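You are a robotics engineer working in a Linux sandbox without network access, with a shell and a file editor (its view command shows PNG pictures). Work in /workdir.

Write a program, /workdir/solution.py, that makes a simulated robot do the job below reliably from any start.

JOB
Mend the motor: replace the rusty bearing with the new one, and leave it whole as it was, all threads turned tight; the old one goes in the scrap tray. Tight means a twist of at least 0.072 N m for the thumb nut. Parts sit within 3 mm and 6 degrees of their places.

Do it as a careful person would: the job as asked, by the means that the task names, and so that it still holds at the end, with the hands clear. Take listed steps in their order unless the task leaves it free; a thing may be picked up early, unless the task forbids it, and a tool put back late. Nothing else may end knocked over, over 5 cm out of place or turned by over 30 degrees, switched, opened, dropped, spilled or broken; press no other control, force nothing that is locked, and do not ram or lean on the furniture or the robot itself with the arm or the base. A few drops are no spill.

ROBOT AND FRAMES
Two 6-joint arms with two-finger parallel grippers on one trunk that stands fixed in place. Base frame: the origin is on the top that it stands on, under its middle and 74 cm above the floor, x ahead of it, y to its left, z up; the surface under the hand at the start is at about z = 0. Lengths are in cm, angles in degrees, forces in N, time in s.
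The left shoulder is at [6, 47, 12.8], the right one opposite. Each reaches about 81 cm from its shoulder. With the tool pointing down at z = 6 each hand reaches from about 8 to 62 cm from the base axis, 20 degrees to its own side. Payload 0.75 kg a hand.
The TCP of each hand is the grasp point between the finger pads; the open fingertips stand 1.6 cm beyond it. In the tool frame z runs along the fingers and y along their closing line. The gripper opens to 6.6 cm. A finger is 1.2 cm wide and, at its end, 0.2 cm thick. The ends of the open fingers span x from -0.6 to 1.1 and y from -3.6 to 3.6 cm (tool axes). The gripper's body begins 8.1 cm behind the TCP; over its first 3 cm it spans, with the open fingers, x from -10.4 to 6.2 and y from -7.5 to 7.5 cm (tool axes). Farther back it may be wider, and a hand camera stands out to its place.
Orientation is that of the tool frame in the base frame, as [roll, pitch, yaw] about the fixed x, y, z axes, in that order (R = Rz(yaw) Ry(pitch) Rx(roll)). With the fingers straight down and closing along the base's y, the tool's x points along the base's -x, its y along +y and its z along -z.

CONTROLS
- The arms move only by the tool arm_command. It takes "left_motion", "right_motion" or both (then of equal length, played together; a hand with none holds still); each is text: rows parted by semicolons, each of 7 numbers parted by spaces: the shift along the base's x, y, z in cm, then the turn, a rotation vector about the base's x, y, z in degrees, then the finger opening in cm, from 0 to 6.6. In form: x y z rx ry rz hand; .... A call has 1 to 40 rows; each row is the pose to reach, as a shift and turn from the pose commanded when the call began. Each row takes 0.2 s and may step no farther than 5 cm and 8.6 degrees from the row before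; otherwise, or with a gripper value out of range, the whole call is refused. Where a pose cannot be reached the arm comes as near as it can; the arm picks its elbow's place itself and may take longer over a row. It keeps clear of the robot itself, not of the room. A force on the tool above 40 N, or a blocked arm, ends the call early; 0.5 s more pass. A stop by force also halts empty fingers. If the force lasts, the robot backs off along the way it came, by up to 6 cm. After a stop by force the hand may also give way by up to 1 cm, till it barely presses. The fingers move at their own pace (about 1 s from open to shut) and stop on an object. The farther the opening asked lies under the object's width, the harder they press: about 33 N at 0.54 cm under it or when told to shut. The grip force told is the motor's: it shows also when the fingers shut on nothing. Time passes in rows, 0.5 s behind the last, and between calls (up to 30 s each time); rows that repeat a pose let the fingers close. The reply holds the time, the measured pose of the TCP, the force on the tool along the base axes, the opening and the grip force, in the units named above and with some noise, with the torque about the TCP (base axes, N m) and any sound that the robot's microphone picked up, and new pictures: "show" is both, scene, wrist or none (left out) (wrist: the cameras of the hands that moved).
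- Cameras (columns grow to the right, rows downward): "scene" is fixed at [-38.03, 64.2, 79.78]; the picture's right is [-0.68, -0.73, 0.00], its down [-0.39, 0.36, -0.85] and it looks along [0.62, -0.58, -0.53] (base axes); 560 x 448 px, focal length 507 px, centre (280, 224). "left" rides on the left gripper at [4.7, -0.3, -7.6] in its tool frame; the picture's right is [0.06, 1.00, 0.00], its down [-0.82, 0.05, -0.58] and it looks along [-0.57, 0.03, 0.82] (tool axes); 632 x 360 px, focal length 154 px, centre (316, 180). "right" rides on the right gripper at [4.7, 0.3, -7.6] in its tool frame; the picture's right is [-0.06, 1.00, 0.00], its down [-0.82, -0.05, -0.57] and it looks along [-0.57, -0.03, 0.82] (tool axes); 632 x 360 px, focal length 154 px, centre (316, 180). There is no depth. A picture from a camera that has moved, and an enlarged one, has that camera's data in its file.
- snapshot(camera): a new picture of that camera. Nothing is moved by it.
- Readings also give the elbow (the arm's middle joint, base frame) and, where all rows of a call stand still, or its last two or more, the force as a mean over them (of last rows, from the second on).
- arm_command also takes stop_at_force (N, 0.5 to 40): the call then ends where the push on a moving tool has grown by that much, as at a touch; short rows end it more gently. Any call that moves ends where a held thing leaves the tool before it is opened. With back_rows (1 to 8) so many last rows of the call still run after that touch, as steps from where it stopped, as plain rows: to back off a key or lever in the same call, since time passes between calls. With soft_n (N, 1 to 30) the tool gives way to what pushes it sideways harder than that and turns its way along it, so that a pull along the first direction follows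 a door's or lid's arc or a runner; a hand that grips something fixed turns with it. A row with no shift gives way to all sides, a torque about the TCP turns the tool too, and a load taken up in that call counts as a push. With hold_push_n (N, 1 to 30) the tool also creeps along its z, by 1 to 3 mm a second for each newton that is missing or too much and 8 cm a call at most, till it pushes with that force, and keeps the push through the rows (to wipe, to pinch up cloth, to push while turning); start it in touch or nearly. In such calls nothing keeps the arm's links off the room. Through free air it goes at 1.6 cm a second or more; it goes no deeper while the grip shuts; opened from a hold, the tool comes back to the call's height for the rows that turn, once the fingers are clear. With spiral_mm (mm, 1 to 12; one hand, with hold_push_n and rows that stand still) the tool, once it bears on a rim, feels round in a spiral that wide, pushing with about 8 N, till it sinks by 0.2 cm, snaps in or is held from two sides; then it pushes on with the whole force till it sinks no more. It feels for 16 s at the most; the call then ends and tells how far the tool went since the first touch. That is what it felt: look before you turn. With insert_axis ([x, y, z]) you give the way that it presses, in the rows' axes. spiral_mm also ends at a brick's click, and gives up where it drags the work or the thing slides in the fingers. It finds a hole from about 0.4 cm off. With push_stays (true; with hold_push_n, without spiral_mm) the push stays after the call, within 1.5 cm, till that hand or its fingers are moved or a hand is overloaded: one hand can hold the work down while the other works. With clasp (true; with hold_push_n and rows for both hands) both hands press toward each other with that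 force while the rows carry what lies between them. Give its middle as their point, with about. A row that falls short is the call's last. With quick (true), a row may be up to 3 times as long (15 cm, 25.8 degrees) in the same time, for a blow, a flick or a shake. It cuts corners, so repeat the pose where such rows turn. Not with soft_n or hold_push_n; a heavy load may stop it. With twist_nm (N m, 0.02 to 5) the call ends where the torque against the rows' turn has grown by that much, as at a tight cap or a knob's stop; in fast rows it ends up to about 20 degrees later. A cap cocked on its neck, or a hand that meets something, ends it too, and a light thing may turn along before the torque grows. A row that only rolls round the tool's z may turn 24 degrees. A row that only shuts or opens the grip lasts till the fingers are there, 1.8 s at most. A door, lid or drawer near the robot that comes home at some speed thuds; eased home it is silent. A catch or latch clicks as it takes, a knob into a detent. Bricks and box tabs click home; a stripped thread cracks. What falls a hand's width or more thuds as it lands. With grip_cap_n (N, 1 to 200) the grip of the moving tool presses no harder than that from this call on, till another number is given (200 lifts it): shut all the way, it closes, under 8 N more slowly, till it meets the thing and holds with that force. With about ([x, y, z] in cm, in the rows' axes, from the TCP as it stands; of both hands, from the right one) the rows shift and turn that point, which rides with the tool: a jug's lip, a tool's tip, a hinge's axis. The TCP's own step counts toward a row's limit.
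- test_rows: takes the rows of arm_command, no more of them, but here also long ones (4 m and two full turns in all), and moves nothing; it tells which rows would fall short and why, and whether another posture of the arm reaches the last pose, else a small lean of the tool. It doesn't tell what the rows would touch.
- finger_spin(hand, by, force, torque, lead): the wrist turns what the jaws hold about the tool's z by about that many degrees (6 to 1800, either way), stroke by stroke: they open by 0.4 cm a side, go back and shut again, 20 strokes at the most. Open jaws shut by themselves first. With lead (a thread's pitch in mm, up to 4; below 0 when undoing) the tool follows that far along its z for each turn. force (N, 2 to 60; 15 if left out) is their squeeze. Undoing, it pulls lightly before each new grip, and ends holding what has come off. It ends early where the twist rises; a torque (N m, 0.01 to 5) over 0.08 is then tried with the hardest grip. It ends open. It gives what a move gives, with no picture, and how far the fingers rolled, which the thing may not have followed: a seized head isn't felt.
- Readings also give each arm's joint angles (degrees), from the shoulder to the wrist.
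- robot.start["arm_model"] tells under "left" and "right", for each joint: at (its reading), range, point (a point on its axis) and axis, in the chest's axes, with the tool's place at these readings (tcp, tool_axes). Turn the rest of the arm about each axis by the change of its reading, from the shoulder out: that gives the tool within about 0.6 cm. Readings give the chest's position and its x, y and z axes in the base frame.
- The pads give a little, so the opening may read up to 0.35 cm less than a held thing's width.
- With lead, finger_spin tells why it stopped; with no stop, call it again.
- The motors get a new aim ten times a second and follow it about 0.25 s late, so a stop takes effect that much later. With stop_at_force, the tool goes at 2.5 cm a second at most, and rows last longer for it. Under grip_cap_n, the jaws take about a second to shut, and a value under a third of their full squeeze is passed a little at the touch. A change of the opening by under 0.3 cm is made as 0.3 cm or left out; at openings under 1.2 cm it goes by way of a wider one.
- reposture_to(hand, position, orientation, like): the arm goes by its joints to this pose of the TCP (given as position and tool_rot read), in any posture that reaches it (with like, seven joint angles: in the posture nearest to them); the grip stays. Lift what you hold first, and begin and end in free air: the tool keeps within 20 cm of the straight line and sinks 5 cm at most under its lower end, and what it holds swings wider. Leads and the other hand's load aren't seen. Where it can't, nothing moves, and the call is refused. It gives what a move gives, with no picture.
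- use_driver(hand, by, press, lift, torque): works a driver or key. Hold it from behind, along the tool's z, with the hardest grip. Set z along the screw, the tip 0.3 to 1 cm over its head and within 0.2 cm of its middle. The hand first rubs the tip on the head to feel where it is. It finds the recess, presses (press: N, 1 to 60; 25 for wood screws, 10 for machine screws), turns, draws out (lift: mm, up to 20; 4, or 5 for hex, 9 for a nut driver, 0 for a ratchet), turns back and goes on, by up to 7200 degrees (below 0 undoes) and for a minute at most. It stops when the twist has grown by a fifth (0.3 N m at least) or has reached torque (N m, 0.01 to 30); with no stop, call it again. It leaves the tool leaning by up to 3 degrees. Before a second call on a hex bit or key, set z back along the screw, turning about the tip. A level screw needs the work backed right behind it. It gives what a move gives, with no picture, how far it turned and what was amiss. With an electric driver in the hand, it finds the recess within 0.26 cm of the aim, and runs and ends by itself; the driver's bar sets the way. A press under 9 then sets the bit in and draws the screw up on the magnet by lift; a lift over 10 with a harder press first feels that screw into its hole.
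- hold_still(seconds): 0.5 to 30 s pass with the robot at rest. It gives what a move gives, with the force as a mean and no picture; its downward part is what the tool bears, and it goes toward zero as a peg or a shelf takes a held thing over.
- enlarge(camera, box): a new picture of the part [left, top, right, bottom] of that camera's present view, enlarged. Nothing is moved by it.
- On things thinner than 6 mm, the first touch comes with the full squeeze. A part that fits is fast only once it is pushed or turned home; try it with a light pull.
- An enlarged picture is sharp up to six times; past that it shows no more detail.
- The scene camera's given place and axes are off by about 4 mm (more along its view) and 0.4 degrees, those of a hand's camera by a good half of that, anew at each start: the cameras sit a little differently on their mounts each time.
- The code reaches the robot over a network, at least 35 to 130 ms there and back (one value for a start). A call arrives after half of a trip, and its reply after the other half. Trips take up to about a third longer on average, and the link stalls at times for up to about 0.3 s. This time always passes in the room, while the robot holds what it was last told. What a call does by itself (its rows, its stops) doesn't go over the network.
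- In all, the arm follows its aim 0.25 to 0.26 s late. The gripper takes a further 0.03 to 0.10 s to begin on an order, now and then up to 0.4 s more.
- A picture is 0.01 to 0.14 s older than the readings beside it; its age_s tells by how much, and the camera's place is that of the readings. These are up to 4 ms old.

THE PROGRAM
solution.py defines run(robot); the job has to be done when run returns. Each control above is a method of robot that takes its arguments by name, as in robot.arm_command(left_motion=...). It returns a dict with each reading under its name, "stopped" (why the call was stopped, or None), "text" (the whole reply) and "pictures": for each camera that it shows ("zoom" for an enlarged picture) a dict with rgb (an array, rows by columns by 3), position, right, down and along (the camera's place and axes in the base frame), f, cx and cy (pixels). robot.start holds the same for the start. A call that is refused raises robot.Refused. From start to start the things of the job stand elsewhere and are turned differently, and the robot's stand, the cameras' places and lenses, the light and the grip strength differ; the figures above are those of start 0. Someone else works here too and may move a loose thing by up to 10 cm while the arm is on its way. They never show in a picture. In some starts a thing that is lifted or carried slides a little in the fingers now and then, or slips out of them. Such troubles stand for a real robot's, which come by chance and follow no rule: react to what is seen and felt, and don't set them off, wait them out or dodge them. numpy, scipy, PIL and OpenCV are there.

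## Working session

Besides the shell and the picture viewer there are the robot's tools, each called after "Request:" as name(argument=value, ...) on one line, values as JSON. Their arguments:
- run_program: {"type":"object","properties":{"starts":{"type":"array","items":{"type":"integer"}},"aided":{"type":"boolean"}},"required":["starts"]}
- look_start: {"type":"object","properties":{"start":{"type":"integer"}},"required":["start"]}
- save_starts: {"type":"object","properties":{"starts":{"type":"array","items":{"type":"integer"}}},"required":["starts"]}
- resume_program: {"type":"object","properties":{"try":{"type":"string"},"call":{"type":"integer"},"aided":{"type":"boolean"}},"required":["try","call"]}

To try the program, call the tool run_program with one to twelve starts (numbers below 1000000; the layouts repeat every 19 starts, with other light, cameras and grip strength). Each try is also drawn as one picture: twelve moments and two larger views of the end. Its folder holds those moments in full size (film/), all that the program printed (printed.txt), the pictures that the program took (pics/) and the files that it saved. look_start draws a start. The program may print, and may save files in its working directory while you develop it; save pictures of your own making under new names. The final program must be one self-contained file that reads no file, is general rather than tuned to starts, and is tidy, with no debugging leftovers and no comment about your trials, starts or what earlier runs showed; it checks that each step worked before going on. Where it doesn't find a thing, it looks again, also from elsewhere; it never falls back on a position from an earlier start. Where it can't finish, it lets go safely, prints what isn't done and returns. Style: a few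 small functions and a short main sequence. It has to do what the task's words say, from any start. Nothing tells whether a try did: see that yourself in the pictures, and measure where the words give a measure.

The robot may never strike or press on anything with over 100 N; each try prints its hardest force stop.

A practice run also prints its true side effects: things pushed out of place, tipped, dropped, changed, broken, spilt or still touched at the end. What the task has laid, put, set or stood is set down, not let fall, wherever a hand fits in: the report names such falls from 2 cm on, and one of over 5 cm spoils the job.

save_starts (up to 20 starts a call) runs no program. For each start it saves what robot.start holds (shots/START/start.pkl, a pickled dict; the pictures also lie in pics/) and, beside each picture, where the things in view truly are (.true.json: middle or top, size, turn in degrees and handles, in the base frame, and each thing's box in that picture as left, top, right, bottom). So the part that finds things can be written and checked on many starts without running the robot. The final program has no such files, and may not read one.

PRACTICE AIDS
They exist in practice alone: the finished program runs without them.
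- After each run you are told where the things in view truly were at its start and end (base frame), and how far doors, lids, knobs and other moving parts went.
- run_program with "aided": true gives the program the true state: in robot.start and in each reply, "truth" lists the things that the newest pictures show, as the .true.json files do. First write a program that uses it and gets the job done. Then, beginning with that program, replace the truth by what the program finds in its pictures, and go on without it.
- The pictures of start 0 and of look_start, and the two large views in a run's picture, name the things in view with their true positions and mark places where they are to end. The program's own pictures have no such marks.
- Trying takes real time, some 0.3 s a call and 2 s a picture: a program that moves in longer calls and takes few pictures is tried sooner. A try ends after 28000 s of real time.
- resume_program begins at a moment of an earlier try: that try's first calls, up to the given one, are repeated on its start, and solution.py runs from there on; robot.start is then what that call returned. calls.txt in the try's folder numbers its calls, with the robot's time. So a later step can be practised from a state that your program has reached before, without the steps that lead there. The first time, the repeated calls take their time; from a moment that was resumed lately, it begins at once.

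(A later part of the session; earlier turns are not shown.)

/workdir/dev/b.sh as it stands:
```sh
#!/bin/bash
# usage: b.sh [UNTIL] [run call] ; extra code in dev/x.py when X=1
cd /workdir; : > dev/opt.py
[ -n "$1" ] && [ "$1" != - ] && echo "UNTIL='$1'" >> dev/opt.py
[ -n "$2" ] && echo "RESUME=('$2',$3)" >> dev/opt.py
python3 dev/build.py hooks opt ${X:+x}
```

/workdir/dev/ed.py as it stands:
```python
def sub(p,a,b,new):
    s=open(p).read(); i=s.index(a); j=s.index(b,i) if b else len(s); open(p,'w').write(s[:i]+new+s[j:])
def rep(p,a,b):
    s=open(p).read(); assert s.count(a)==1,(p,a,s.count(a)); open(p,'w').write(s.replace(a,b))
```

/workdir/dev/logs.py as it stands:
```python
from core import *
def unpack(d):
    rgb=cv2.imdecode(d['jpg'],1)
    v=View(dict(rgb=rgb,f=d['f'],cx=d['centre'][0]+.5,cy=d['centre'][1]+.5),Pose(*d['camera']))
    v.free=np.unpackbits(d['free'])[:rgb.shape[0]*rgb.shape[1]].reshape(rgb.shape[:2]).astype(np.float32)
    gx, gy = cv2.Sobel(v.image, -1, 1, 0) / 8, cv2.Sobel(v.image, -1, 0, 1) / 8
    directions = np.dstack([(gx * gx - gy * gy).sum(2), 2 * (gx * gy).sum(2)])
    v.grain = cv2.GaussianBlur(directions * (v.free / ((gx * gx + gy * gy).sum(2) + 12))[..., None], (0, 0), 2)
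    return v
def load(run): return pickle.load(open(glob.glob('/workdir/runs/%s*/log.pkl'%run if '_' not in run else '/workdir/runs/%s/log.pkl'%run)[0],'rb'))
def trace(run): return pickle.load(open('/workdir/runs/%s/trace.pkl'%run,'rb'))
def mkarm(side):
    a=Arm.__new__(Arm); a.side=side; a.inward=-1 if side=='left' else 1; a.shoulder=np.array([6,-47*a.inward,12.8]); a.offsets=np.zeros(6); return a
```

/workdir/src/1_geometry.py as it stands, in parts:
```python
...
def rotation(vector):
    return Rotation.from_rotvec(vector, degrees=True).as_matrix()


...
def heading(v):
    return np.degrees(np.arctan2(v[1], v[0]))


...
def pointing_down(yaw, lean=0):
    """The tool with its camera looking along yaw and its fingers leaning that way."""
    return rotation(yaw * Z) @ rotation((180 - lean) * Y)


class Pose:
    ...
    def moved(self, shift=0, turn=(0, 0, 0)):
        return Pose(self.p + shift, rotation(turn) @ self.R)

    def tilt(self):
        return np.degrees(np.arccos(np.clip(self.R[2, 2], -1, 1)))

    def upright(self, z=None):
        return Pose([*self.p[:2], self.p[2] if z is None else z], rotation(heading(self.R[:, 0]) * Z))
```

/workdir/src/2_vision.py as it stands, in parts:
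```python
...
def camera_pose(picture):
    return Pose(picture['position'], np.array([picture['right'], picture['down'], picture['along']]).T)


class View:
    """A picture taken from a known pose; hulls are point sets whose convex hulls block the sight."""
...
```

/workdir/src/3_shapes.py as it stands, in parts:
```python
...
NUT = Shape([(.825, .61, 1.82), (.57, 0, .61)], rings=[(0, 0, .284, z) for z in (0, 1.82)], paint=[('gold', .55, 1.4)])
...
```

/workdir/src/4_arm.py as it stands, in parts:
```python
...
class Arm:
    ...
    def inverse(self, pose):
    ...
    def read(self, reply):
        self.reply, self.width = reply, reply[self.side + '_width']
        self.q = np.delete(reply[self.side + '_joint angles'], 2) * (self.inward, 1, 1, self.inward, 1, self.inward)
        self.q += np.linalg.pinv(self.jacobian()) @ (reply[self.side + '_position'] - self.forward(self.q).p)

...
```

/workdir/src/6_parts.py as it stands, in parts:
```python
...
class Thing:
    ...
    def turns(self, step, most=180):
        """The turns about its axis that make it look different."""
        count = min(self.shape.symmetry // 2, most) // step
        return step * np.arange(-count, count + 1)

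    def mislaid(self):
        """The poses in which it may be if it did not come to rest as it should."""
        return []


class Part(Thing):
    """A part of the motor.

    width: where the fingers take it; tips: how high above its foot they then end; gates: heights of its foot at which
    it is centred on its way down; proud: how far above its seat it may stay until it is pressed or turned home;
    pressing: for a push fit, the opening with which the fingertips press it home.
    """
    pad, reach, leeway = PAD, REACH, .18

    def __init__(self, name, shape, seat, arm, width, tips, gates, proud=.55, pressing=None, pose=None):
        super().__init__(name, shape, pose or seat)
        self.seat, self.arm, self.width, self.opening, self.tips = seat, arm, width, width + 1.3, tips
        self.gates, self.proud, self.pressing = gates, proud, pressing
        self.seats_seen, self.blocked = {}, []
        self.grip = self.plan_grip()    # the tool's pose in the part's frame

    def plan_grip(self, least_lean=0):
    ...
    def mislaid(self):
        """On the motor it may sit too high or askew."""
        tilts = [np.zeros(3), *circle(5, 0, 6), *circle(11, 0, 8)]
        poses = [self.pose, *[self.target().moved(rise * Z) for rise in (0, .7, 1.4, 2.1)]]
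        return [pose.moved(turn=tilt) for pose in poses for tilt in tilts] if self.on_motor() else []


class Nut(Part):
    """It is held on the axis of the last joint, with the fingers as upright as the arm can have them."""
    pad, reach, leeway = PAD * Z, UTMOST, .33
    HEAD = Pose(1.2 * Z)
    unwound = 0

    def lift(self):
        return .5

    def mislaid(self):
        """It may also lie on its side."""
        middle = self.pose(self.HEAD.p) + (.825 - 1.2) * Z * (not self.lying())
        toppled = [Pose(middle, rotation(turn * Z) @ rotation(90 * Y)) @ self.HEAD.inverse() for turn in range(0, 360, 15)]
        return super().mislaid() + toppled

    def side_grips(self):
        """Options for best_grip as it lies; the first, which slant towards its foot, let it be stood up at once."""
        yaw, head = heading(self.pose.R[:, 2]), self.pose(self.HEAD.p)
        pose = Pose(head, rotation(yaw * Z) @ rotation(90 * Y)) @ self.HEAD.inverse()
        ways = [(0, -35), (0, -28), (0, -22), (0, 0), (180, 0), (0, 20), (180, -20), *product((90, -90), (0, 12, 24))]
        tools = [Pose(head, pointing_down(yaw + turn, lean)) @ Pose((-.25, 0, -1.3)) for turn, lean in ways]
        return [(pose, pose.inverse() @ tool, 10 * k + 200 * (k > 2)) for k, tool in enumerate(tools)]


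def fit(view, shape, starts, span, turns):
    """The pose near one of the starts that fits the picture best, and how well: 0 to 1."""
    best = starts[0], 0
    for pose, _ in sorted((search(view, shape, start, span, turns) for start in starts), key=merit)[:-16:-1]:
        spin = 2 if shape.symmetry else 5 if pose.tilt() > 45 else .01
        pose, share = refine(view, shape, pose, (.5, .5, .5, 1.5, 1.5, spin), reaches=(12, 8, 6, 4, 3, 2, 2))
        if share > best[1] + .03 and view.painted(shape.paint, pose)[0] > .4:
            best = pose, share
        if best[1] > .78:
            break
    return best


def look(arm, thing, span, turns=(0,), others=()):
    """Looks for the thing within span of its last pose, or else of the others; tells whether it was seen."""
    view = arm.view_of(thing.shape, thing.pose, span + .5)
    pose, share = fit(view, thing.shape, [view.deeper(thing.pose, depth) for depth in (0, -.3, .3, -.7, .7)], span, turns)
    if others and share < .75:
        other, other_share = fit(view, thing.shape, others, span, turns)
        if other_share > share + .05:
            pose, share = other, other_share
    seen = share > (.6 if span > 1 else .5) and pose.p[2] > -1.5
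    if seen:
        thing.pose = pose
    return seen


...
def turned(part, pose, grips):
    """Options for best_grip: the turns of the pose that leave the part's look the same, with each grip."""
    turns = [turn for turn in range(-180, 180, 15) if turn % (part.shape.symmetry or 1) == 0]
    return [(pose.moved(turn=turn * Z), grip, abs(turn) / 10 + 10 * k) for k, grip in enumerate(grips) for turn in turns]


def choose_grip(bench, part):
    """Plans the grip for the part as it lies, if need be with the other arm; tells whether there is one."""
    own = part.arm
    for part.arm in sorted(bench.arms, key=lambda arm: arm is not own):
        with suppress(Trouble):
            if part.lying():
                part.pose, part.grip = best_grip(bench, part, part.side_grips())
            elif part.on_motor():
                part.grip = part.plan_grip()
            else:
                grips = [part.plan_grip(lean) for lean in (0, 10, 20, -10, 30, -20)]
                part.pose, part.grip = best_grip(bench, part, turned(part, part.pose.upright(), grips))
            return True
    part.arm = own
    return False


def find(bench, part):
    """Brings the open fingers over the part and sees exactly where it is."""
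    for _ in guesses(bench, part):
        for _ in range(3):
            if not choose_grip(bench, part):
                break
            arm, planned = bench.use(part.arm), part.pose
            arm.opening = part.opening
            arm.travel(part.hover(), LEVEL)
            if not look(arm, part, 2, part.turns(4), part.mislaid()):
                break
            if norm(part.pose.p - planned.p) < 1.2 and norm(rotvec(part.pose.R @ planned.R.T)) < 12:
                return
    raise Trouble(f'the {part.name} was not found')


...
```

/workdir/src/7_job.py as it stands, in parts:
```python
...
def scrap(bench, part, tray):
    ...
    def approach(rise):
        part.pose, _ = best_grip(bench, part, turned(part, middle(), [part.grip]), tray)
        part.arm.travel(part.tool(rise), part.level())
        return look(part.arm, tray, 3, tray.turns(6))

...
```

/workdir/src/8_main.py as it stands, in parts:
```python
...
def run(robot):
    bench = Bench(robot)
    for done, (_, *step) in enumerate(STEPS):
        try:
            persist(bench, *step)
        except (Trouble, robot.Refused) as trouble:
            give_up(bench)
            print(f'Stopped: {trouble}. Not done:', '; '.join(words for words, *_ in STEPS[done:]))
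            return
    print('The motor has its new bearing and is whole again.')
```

View /tmp/m.png

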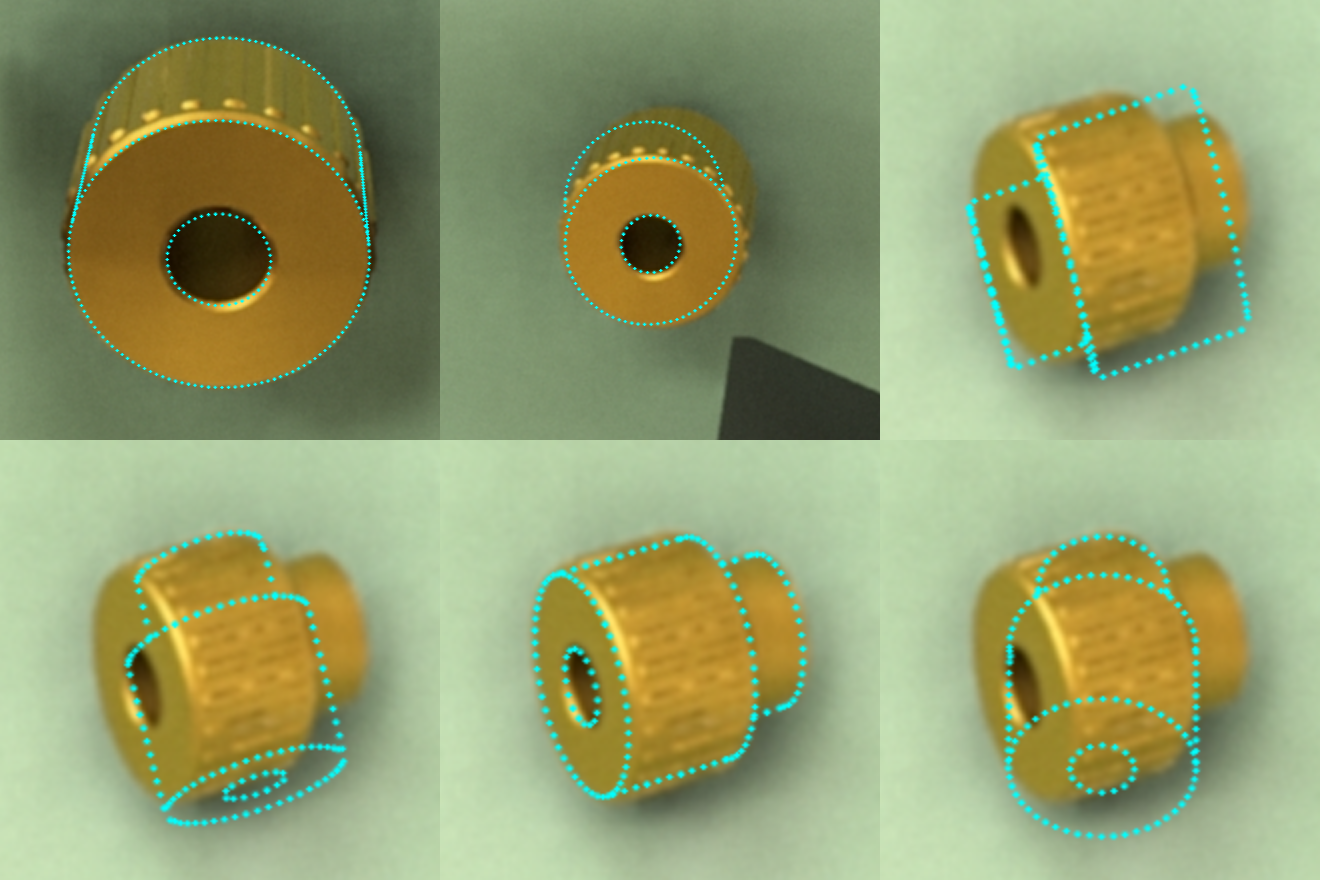

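```bash
cd /workdir; grep -h -E "(look|MISS)\*? .* [lr] (2.5|9) " runs/04[5-9]*/log.txt runs/05*/log.txt | sed -E 's/rel \[[^]]*\]//; s/ +/ /g' | awk '{ $1="";$2=""; print}' | grep -E "nut|collar|bearing" | cut -c1-170 | head -70
```

```text
  MISS third thumb nut r 2.5 [17.89 -8.49 0. ] tilt [0. 0.] yaw 7.8 0.00/0.00 w3.02
  MISS* third thumb nut r 2.5 [ 15.69 -24.34 0.82] tilt [ 48.8 -30. ] yaw 148.5 0.50/1.00 w3.02
  look* third thumb nut r 2.5 [ 5.8 -22.05 0.68] tilt [15.1 55.3] yaw 74.6 0.73/0.68 w3.02 true [5.2, -21.4] foot 0.0 tilt 90 yaw -16.0
  look collar l 2.5 [ 7.76 22.4 0.19] tilt [-0.1 0.3] yaw -43.1 0.93/1.00 w6.54 true [7.8, 22.4] foot 0.0 tilt 0 yaw -105.0
  look first thumb nut r 2.5 [ 5.88 -11.99 -0.32] tilt [0. 0.] yaw 17.8 0.87/0.92 w6.56 true [5.9, -11.9] foot 0.0 tilt 0 yaw -85.0
  look third thumb nut r 2.5 [30. -7.43 -0.64] tilt [-0.4 -0.2] yaw 0.0 0.84/1.00 w6.59 true [30.4, -7.6] foot 0.0 tilt 180 yaw -177.0
  MISS third thumb nut r 2.5 [ 25.97 -14.12 0. ] tilt [0. 0.] yaw 0.0 0.00/0.00 w6.59 true [30.4, -7.6] foot 0.0 tilt 180 yaw -177.0
  look third thumb nut r 2.5 [30.01 -7.42 -0.71] tilt [-0. 0.1] yaw 0.0 0.76/1.00 w6.59 true [30.4, -7.6] foot 0.0 tilt 180 yaw -177.0
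  MISS third thumb nut r 2.5 [-21.32 -8.13 0. ] tilt [0. 0.] yaw 0.0 0.00/0.00 w6.59 true [10.7, 10.4] foot 0.0 tilt 0 yaw 154.0
  MISS third thumb nut r 2.5 [ 53.22 -42.71 0. ] tilt [0. 0.] yaw 0.0 0.00/0.00 w6.59 true [30.4, -7.6] foot 0.0 tilt 180 yaw -177.0
  look third thumb nut r 2.5 [30.01 -7.41 -0.7 ] tilt [-0.2 0.1] yaw 0.0 0.82/1.00 w6.59 true [30.4, -7.6] foot 0.0 tilt 180 yaw -177.0
  MISS third thumb nut r 2.5 [ 25.96 -14.23 0. ] tilt [0. 0.] yaw 0.0 0.00/0.00 w6.59 true [30.4, -7.6] foot 0.0 tilt 180 yaw -177.0
  look third thumb nut r 2.5 [30.02 -7.43 -0.69] tilt [-0.1 0. ] yaw 0.0 0.78/1.00 w6.59 true [30.4, -7.6] foot 0.0 tilt 180 yaw -177.0
  MISS third thumb nut r 2.5 [-22.96 -8.86 0. ] tilt [0. 0.] yaw 0.0 0.00/0.00 w6.59 true [10.7, 10.4] foot 0.0 tilt 0 yaw 154.0
  MISS* third thumb nut r 2.5 [ 38.17 -40.22 0.79] tilt [14.1 55.5] yaw 76.1 0.47/1.00 w6.59 true [30.4, -7.6] foot 0.0 tilt 180 yaw -177.0
  look third thumb nut r 2.5 [29.99 -7.42 -0.65] tilt [-0.3 0. ] yaw 0.0 0.75/1.00 w6.59 true [30.4, -7.6] foot 0.0 tilt 180 yaw -177.0
  MISS third thumb nut r 2.5 [ 25.96 -14.29 0. ] tilt [0. 0.] yaw 0.0 0.00/0.00 w6.59 true [30.4, -7.6] foot 0.0 tilt 180 yaw -177.0
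  look third thumb nut r 2.5 [29.99 -7.4 -0.77] tilt [0.2 0.2] yaw -0.0 0.79/1.00 w6.59 true [30.4, -7.6] foot 0.0 tilt 180 yaw -177.0
  MISS third thumb nut r 2.5 [-24.71 -8.13 0. ] tilt [0. 0.] yaw 0.0 0.00/0.00 w6.59 true [10.7, 10.4] foot 0.0 tilt 0 yaw 154.0
  MISS third thumb nut r 2.5 [14.97 12.96 0. ] tilt [0. 0.] yaw 0.0 0.00/0.00 w6.59 true [10.7, 10.4] foot 0.0 tilt 0 yaw 154.0
  MISS third thumb nut r 2.5 [23.02 4.24 0. ] tilt [0. 0.] yaw 0.0 0.00/0.00 w6.59 true [10.7, 10.4] foot 0.0 tilt 0 yaw 154.0
  look third thumb nut r 2.5 [29.99 -7.43 -0.68] tilt [-0.1 0. ] yaw 0.0 0.80/1.00 w6.59 true [30.4, -7.6] foot 0.0 tilt 180 yaw -177.0
  MISS third thumb nut r 2.5 [-24.8 -8.15 0. ] tilt [0. 0.] yaw 0.0 0.00/0.00 w6.59 true [10.7, 10.4] foot 0.0 tilt 0 yaw 154.0
  MISS* third thumb nut r 2.5 [ 38.57 -40.22 0.82] tilt [15.2 55.2] yaw 74.4 0.28/0.75 w6.59 true [30.4, -7.6] foot 0.0 tilt 180 yaw -177.0
  MISS third thumb nut r 2.5 [14.98 13.63 0. ] tilt [0. 0.] yaw 0.0 0.00/0.00 w6.59 true [10.7, 10.4] foot 0.0 tilt 0 yaw 154.0
  MISS third thumb nut r 2.5 [24.36 6.93 0. ] tilt [0. 0.] yaw 0.0 0.00/0.00 w6.59 true [10.7, 10.4] foot 0.0 tilt 0 yaw 154.0
  look third thumb nut r 2.5 [30.01 -7.43 -0.75] tilt [-0. 0.2] yaw 0.0 0.81/1.00 w6.59 true [30.4, -7.6] foot 0.0 tilt 180 yaw -177.0
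  MISS third thumb nut r 2.5 [-24.62 -8.11 0. ] tilt [0. 0.] yaw 0.0 0.00/0.00 w6.59 true [10.7, 10.4] foot 0.0 tilt 0 yaw 154.0
  MISS* third thumb nut r 2.5 [ 37.62 -40.26 0.82] tilt [15.5 55.2] yaw -105.7 0.36/1.00 w6.59 true [30.4, -7.6] foot 0.0 tilt 180 yaw -177.0
  look new bearing r 2.5 [ 30.14 -11.53 -0.07] tilt [0.1 0.3] yaw -0.0 0.88/1.00 w6.60 true [30.3, -11.4] foot 0.0 tilt 0 yaw -102.0
  MISS collar l 2.5 [10.23 -2. 0.17] tilt [-0.1 0. ] yaw -7.2 0.43/0.42 w6.59
  MISS collar l 2.5 [22.14 6.44 0. ] tilt [0. 0.] yaw -7.2 0.00/0.00 w6.59
  MISS collar l 2.5 [10.18 -1.83 0.48] tilt [-0.2 0. ] yaw -7.2 0.43/0.42 w6.59
  MISS collar l 2.5 [22.14 6.44 0. ] tilt [0. 0.] yaw -7.2 0.00/0.00 w6.59
  MISS collar l 2.5 [10.24 -2.33 -0.26] tilt [-0. 0.] yaw -7.2 0.43/0.42 w6.59
  MISS collar l 2.5 [22.14 6.44 0. ] tilt [0. 0.] yaw -7.2 0.00/0.00 w6.59
  MISS collar l 2.5 [10.23 -2.32 -0.29] tilt [0. 0.] yaw -7.2 0.44/0.42 w6.59
  MISS collar l 2.5 [22.14 6.44 0. ] tilt [0. 0.] yaw -7.2 0.00/0.00 w6.59
  MISS second thumb nut l 2.5 [20.04 11.97 0. ] tilt [0. 0.] yaw -0.2 0.00/0.00 w6.55 true [17.1, 5.6] foot 0.0 tilt 0 yaw -81.0
  look second thumb nut l 2.5 [17.63 5.71 -0.16] tilt [-0.3 0.1] yaw -0.2 0.91/1.00 w6.55 true [17.1, 5.6] foot 0.0 tilt 0 yaw -81.0
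  look rusty bearing r 2.5 [ 32.09 -25.58 0.44] tilt [-0.5 0.2] yaw -0.7 0.92/1.00 w6.61 true [31.7, -25.6] foot 0.4 tilt 180 yaw 81.0
  MISS rusty bearing r 2.5 [ 30.82 -31.57 0. ] tilt [0. 0.] yaw -0.7 0.00/0.08 w6.61 true [31.7, -25.6] foot 0.4 tilt 180 yaw 81.0
  MISS rusty bearing r 2.5 [46. 19.47 -0.35] tilt [-0. -0.1] yaw -0.0 0.25/0.40 w6.61 true [20.4, -3.3] foot 0.0 tilt 0 yaw 157.0
  MISS rusty bearing r 2.5 [ 2.5 -37.08 -0.01] tilt [-0.1 0. ] yaw 0.0 0.13/1.00 w6.61 true [31.7, -25.6] foot 0.4 tilt 180 yaw 81.0
  MISS rusty bearing r 2.5 [28.36 -3.16 -0.68] tilt [-0. 0.] yaw 0.0 0.21/1.00 w6.61 true [20.4, -3.3] foot 0.0 tilt 0 yaw 157.0
  MISS rusty bearing r 2.5 [-2.32 -3.06 -0.03] tilt [-0. 0.] yaw 0.0 0.16/0.83 w6.61 true [20.4, -3.3] foot 0.0 tilt 0 yaw 157.0
  MISS rusty bearing r 2.5 [ 30.73 -31.41 0. ] tilt [0. 0.] yaw -0.7 0.00/0.24 w6.61 true [31.7, -25.6] foot 0.4 tilt 180 yaw 81.0
  look rusty bearing r 2.5 [ 32.09 -25.57 0.4 ] tilt [-0.6 -0.1] yaw -0.7 0.86/1.00 w6.61 true [31.7, -25.6] foot 0.4 tilt 180 yaw 81.0
  MISS rusty bearing r 2.5 [47.46 17.41 0. ] tilt [0. 0.] yaw 0.0 0.00/0.23 w6.61 true [20.4, -3.3] foot 0.0 tilt 0 yaw 157.0
  MISS rusty bearing r 2.5 [ 2.46 -37.1 0.02] tilt [-0. -0.] yaw -0.0 0.12/1.00 w6.61 true [31.7, -25.6] foot 0.4 tilt 180 yaw 81.0
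  MISS rusty bearing r 2.5 [-2.6 -2.33 -0.61] tilt [ 0. -0.] yaw 0.0 0.18/1.00 w6.61 true [20.4, -3.3] foot 0.0 tilt 0 yaw 157.0
  MISS rusty bearing r 2.5 [28.28 -2.98 -0.63] tilt [0.1 0. ] yaw -0.0 0.19/1.00 w6.61 true [20.4, -3.3] foot 0.0 tilt 0 yaw 157.0
  look rusty bearing r 2.5 [ 32.09 -25.53 0.43] tilt [-0.5 0.2] yaw -0.7 0.89/1.00 w6.61 true [31.7, -25.6] foot 0.4 tilt 180 yaw 81.0
  MISS rusty bearing r 2.5 [ 31.13 -31.07 0. ] tilt [0. 0.] yaw -0.7 0.00/0.08 w6.61 true [31.7, -25.6] foot 0.4 tilt 180 yaw 81.0
  MISS rusty bearing r 2.5 [-2.12 -3.21 0.03] tilt [-0. -0.] yaw -0.0 0.18/0.99 w6.61 true [20.4, -3.3] foot 0.0 tilt 0 yaw 157.0
  MISS rusty bearing r 2.5 [ 2.22 -36.98 0.33] tilt [-0. -0.] yaw -0.0 0.12/1.00 w6.61 true [31.7, -25.6] foot 0.4 tilt 180 yaw 81.0
  MISS rusty bearing r 2.5 [47.52 17.45 0. ] tilt [0. 0.] yaw 0.0 0.00/0.17 w6.61 true [20.4, -3.3] foot 0.0 tilt 0 yaw 157.0
  MISS rusty bearing r 2.5 [28.29 -3.16 -0.28] tilt [-0.1 -0. ] yaw -0.0 0.21/1.00 w6.61 true [20.4, -3.3] foot 0.0 tilt 0 yaw 157.0
  look rusty bearing r 2.5 [ 32.05 -25.52 0.44] tilt [-0.6 -0. ] yaw -0.7 0.86/1.00 w6.61 true [31.7, -25.6] foot 0.4 tilt 180 yaw 81.0
  MISS rusty bearing r 2.5 [ 36. -12.7 0. ] tilt [0. 0.] yaw -0.7 0.00/0.21 w6.61 true [31.7, -25.6] foot 0.4 tilt 180 yaw 81.0
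  MISS rusty bearing r 2.5 [47.49 17.43 0. ] tilt [0. 0.] yaw 0.0 0.00/0.24 w6.61 true [20.4, -3.3] foot 0.0 tilt 0 yaw 157.0
  MISS rusty bearing r 2.5 [ 2.35 -36.77 0.67] tilt [-0. -0.] yaw -0.0 0.11/1.00 w6.61 true [31.7, -25.6] foot 0.4 tilt 180 yaw 81.0
  MISS rusty bearing r 2.5 [28.16 -3.3 0.36] tilt [0.1 0.1] yaw -0.0 0.19/1.00 w6.61 true [20.4, -3.3] foot 0.0 tilt 0 yaw 157.0
  MISS rusty bearing r 2.5 [-2.2 -3.26 0.23] tilt [ 0. -0.] yaw 0.0 0.16/0.93 w6.61 true [20.4, -3.3] foot 0.0 tilt 0 yaw 157.0
  MISS second thumb nut l 2.5 [18.17 6.81 0. ] tilt [0. 0.] yaw 0.0 0.00/0.00 w6.60 true [16.2, 4.3] foot 11.5 tilt 177 yaw 25.0
  MISS second thumb nut l 2.5 [12.61 11.35 0. ] tilt [0. 0.] yaw 0.0 0.00/0.00 w6.60 true [16.2, 4.3] foot 11.5 tilt 177 yaw 25.0
  MISS* second thumb nut l 2.5 [ 33.6 -20.24 0.92] tilt [-51. -26.1] yaw 27.4 0.51/1.00 w6.60 true [25.4, 4.0] foot 11.6 tilt 0 yaw -93.0
  MISS second thumb nut l 2.5 [12.64 11.33 0. ] tilt [0. 0.] yaw 0.0 0.00/0.00 w6.60 true [16.2, 4.3] foot 11.5 tilt 177 yaw 25.0
  look second thumb nut l 2.5 [18.6 -1.88 0.04] tilt [0. 0.1] yaw 0.0 0.63/1.00 w6.60 true [16.2, 4.3] foot 11.5 tilt 177 yaw 25.0
  MISS* second thumb nut l 2.5 [ 32.05 -21.26 0.75] tilt [51. 26.2] yaw -153.1 0.45/1.00 w6.60 true [8.9, -11.1] foot 0.0 tilt 0 yaw -59.0
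```

```bash
cd /workdir/dev; cat > a_.py <<'E'
from logs import *
for r in sorted(glob.glob('/workdir/runs/04[79]*')):
    try: A=load(r.split('/')[-1])
    except Exception as e: continue
    out=[]
    for name in ('cowl','collar','fan wheel','shield'):
        T=[t for e in A for t in e['truth'] or [] if name in t['name'] and 'centre' in t]
        out.append('%s %4.0f>%4.0f'%(name,T[0]['yaw'],T[-1]['yaw']) if T else '')
    print(r[-11:],out)
print([t for t in A[0]['truth']][:3])
E
python3 a_.py; cat /workdir/dev/ed.py
```

```text
047_start21 ['cowl  -90> -94', 'collar  -90> -50', 'fan wheel  -90> -89', 'shield  -90> -90']
047_start22 ['cowl  -90> -91', 'collar  -90> -88', 'fan wheel  -90> -90', 'shield  -90> -91']
047_start23 ['cowl  -90> -91', 'collar  -90> -82', 'fan wheel  -90> -88', 'shield  -90> -90']
047_start25 ['cowl  -90> -91', 'collar  -90> -89', 'fan wheel  -90> -90', 'shield  -90> -90']
047_start26 ['cowl  -90> -89', 'collar  -90> -90', 'fan wheel  -90> -90', 'shield  -90> -89']
047_start27 ['cowl  -90> -68', 'collar  -90>-103', 'fan wheel  -90>-120', 'shield  -90> -90']
047_start28 ['cowl  -90> -91', 'collar  -90> -89', 'fan wheel  -90> -90', 'shield  -90> -91']
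047_start29 ['cowl  -90> -94', 'collar  -90> -89', 'fan wheel  -90> -84', 'shield  -90> -90']
047_start31 ['cowl  -90> -91', 'collar  -90> -89', 'fan wheel  -90> -87', 'shield  -90> -90']
047_start33 ['cowl  -90> -90', 'collar  -90> -91', 'fan wheel  -90> -90', 'shield  -90> -90']
047_start35 ['cowl  -90> -93', 'collar  -90> -90', 'fan wheel  -90> -90', 'shield  -90> -90']
047_start36 ['cowl  -90> -90', 'collar  -90> -89', 'fan wheel  -90> -90', 'shield  -90> -91']
049_start19 ['cowl  -90> -90', 'collar  -90> -89', 'fan wheel  -90> -88', 'shield  -90> -91']
049_start20 ['cowl  -90> -90', 'collar  -90> -74', 'fan wheel  -90> -90', 'shield  -90> -90']
049_start24 ['cowl  -90> -90', 'collar  -90> -89', 'fan wheel  -90> -91', 'shield  -90> -89']
049_start27 ['cowl  -90> -90', 'collar  -90> -90', 'fan wheel  -90> -89', 'shield  -90> -90']
049_start30 ['cowl  -90> -90', 'collar  -90> -85', 'fan wheel  -90> -88', 'shield  -90> -91']
049_start32 ['cowl  -90> -90', 'collar  -90> -91', 'fan wheel  -90> -91', 'shield  -90> -91']
049_start34 ['cowl  -90> 151', 'collar  -90> -82', 'fan wheel  -90>-142', 'shield  -90> -90']
049_start37 ['cowl  -90> -92', 'collar  -90> -90', 'fan wheel  -90> -89', 'shield  -90> -90']
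049_start38 ['cowl  -90> -91', 'collar  -90> -89', 'fan wheel  -90> -90', 'shield  -90> -90']
049_start39 ['cowl  -90> -90', 'collar  -90> -88', 'fan wheel  -90> -89', 'shield  -90> -90']
049_start40 ['cowl  -90> -91', 'collar  -90> -88', 'fan wheel  -90> -90', 'shield  -90> -90']
049_start41 ['cowl  -90> -92', 'collar  -90> -92', 'fan wheel  -90> -88', 'shield  -90> -91']
[{'name': 'new bearing', 'centre': [24.8, -10.1, 0.8], 'size': [3.2, 3.2, 1.6], 'yaw': -172.0, 'tilt': 0, 'foot_top_z': [0.0, 1.6]}, {'name': 'fan wheel', 'centre': [30.0, 4.0, 14.8], 'size': [10.4, 10.4, 2.2], 'yaw': -90.0, 'tilt': 0, 'foot_top_z': [13.7, 15.9]}, {'name': 'thumb nut', 'centre': [35.4, 4.0, 12.5], 'size': [1.7, 1.7, 1.8], 'yaw': -90.0, 'tilt': 0, 'foot_top_z': [11.6, 13.4]}]
def sub(p,a,b,new):
    s=open(p).read(); i=s.index(a); j=s.index(b,i) if b else len(s); open(p,'w').write(s[:i]+new+s[j:])
def rep(p,a,b):
    s=open(p).read(); assert s.count(a)==1,(p,a,s.count(a)); open(p,'w').write(s.replace(a,b))
```

```bash
cd /workdir; cat > /tmp/e.py <<'E'
exec(open('dev/ed.py').read())
p='src/6_parts.py'
sub(p,'''    def mislaid(self):
        """It may also lie on its side."""''','def fit(view','''    def mislaid(self):
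        """It may also have toppled, or have come upright."""
        floor = self.pose(self.HEAD.p) - self.RESTS[self.resting_tilt()] * Z
        return super().mislaid() + [self.with_head(floor + height * Z, yaw, tilt) for tilt, height in self.RESTS.items()
                                    for yaw in range(0, 360, 15 if tilt else 360)]

    def resting_tilt(self):
        return min(self.RESTS, key=lambda tilt: abs(tilt - self.pose.tilt()))

    def with_head(self, middle, yaw, tilt):
        return Pose(middle, rotation(yaw * Z) @ rotation(tilt * Y)) @ self.HEAD.inverse()

    def side_grips(self):
        """Options for best_grip as it lies; the first, which slant towards its foot, let it be stood up at once."""
        pose = self.with_head(self.pose(self.HEAD.p), heading(self.pose.R[:, 2]), self.resting_tilt())
        ways = [(0, -35), (0, -28), (0, -22), (0, 0), (180, 0), (0, 20), (180, -20), *product((90, -90), (0, 12, 24))]
        grips = [Pose(self.HEAD.p, rotation(-90 * Y) @ pointing_down(*way)) @ Pose((-.25, 0, -1.3)) for way in ways]
        return [(pose, grip, 10 * k + 200 * (k > 2)) for k, grip in enumerate(grips)]


''')
rep(p,'''    HEAD = Pose(1.2 * Z)
''','''    HEAD = Pose(1.2 * Z)
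    RESTS = {0: 1.2, 67: 1, 90: .825}    # the tilts at which it can rest, and how high its head's middle then is
''')
rep(p,'def look(arm, thing, span, turns=(0,), others=()):','def look(arm, thing, span, turns=(0,), others=(), least_share=.5):')
rep(p,'seen = share > (.6 if span > 1 else .5) and','seen = share > least_share and')
rep(p,'if not look(arm, part, 2, part.turns(4), part.mislaid()):','if not look(arm, part, 2, part.turns(4), part.mislaid(), least_share=.6):')
sub(p,'''    turns = [turn for turn in range(-180, 180, 15)''','def choose_grip','''    period = part.shape.symmetry or 15
    return [(pose.moved(turn=turn * Z), grip, abs(turn) / 10 + period / 2 * (turn != 0) + 10 * k)
            for k, grip in enumerate(grips) for turn in range(-180, 180) if turn % period == 0]


''')
p='src/7_job.py'
rep(p,'return look(part.arm, tray, 3, tray.turns(6))','return look(part.arm, tray, 3, tray.turns(6), least_share=.6)')
E
python3 /tmp/e.py; tail -5 src/6_parts.py; cat dev/build.py; cat dev/x_drop.py; grep -n "look(" src/*.py
```

```text
    if slant < 74:
        attitude = sideways @ rotation((slant - 47) * Y) @ squared(nut)
    else:
        attitude = min((R @ rotation(90 * Y) for R in (sideways, sideways.T)), key=lambda R: (R @ nut.grip.R)[0, 0])
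    set_down(nut, parking_place(bench, nut, attitude))
import glob,sys
src=''.join(open(f).read() for f in sorted(glob.glob('/workdir/src/[0-9]*.py'))).rstrip()+'\n'
for f in sys.argv[1:]: src+='\n\n'+open('/workdir/dev/'+f+'.py').read()
open('/workdir/solution.py','w').write(src); compile(src,'solution.py','exec'); print(len(src.splitlines()),'lines')
_rng=np.random.default_rng(int(_os.getcwd().split('start')[-1])); _follow=Arm.follow; _drops=[]
def _f(arm,path):
    carry=arm.load and _sys._getframe(2).f_code.co_name=='travel'
    if carry and arm.load.name not in _drops[-1:] and _rng.random()<(.04 if 'nut' in arm.load.name else .13):
        k=_rng.integers(1,len(path)+1); _follow(arm,path[:k]); arm.fingers(arm.load.width+.5); _drops.append(arm.load.name)
        say('DROP',arm.load.name,(arm.pose@arm.load.grip.inverse()).p); arm.fingers(0); arm.robot.hold_still(seconds=1); arm.robot.snapshot(camera='scene')
        say('LANDED',[(t['name'],t['centre'],t['tilt']) for t in _R['r'].truth if 'centre' in t and arm.load.name.split()[-1] in t['name']])
        raise Trouble('DROP '+arm.load.name)
    _follow(arm,path)
Arm.follow=_f
_prep=prepare
def prepare(bench):
    _prep(bench); t=bench.things['scrap tray']; t.true=t.pose
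_ms=measure_seat
def measure_seat(bench,*a):
    _ms(bench,*a); t=bench.things['scrap tray']
    if _rng.random()<.5: t.pose=t.pose.moved(rotation(_rng.uniform(0,360)*Z)@X*8,_rng.uniform(-30,30)*Z); say('TRAY belief',t.pose.p)
src/6_parts.py:118:def look(arm, thing, span, turns=(0,), others=(), least_share=.5):
src/6_parts.py:167:        if look(arm, thing, span, thing.turns(4), thing.mislaid()):
src/6_parts.py:220:            if not look(arm, part, 2, part.turns(4), part.mislaid(), least_share=.6):
src/6_parts.py:230:    if not look(part.arm, part, .5):
src/6_parts.py:249:    if arm.width < part.width - .5 or not any(look(arm, part, span, part.turns(3, 6), slid) for span in (.4, 1)):
src/6_parts.py:305:    return look(arm, part, .6)
src/7_job.py:70:        return look(part.arm, tray, 3, tray.turns(6), least_share=.6)
src/7_job.py:76:    seen = look(part.arm, tray, 1, tray.turns(3, 6)) and look(part.arm, part, 1)
```

```bash
cd /workdir; cat > /tmp/e.py <<'E'
exec(open('dev/ed.py').read())
rep('src/8_main.py','except (Trouble, robot.Refused) as trouble:','except Exception as trouble:    # whatever went wrong, the hands must let go safely')
s=open('src/6_parts.py').read().rstrip()+'\n\n\n'; open('src/6_parts.py','w').write(s)
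E
python3 /tmp/e.py; cd dev; cat > a_.py <<'E'
from logs import *
from PIL import Image
def pic(run,n):
    f=glob.glob('/workdir/runs/%s/pics/%03d_*.png'%(run,n))[0]; d=json.load(open(f[:-4]+'.json')); d['rgb']=np.array(Image.open(f).convert('RGB')); return View(d,camera_pose(d))
for n in (787,846,909,820):
    v=pic('052_start55',n)
    nut=Nut.__new__(Nut); nut.pose=Pose((9.2,21.8,0)); nut.shape=NUT
    class A: view_of=lambda *a:v
    t=time.time(); print(look(A(),nut,2.5,(0,),nut.mislaid()),nut.pose.p,nut.pose.tilt(),heading(nut.pose.R[:,2]),time.time()-t)
for pose,grip,d in nut.side_grips(): print((pose@grip).p,(pose@grip).R[:,2],np.degrees(np.arccos(-grip.R[2,2])).round(),d)
E
python3 a_.py; cd ..; dev/b.sh -
```

```text
1467 linesTraceback (most recent call last):
  File "/workdir/dev/a_.py", line 9, in <module>
    t=time.time(); print(look(A(),nut,2.5,(0,),nut.mislaid()),nut.pose.p,nut.pose.tilt(),heading(nut.pose.R[:,2]),time.time()-t)
                                               ~~~~~~~~~~~^^
  File "/workdir/src/6_parts.py", line 88, in mislaid
    return super().mislaid() + [self.with_head(floor + height * Z, yaw, tilt) for tilt, height in self.RESTS.items()
           ~~~~~~~~~~~~~~~^^
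  File "/workdir/src/6_parts.py", line 71, in mislaid
    poses = [self.pose, *[self.target().moved(rise * Z) for rise in (0, .7, 1.4, 2.1)]]
                          ~~~~~~~~~~~^^
  File "/workdir/src/6_parts.py", line 52, in target
    return self.seats_seen.get(self.arm, self.seat)
           ^^^^^^^^^^^^^^^
AttributeError: 'Nut' object has no attribute 'seats_seen'
```

```bash
cd /workdir/dev; sed -i 's/nut.shape=NUT$/nut.shape=NUT; nut.seats_seen={}; nut.arm=0; nut.seat=Pose()/' a_.py; python3 a_.py
```

```text
True [ 9.2  21.53  0.26] 0.2498211668887173 -94.59984489581181 0.8538050651550293
True [10.09 22.31  0.48] 67.00634756247477 -149.03644553438795 0.8254809379577637
True [ 9.21 21.46  0.32] 0.12202787004015779 -110.05755044570301 0.9125866889953613
True [10.07 22.4   0.5 ] 67.00651845225578 -146.94407119784486 0.810356616973877
[ 8.71 21.52  2.19] [ 0.17  0.11 -0.98] 55.0 0
[ 8.84 21.6   2.24] [ 0.07  0.05 -1.  ] 62.0 10
[ 8.95 21.68  2.27] [-0.01 -0.01 -1.  ] 68.0 20
[ 9.38 21.95  2.26] [-0.33 -0.21 -0.92] 90.0 230
[ 9.76 22.2   2.07] [-0.33 -0.21 -0.92] 90.0 240
[ 9.73 22.18  2.09] [-0.57 -0.37 -0.73] 110.0 250
[10.04 22.38  1.75] [-0.57 -0.37 -0.73] 110.0 260
[ 9.71 21.87  2.17] [-0.33 -0.21 -0.92] 90.0 270
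[ 9.56 22.1   2.19] [-0.21 -0.38 -0.9 ] 90.0 280
[ 9.4  22.33  2.16] [-0.08 -0.54 -0.84] 90.0 290
[ 9.43 22.29  2.17] [-0.33 -0.21 -0.92] 90.0 300
[ 9.59 22.06  2.19] [-0.43 -0.03 -0.9 ] 90.0 310
[ 9.73 21.82  2.16] [-0.52  0.15 -0.84] 90.0 320
```

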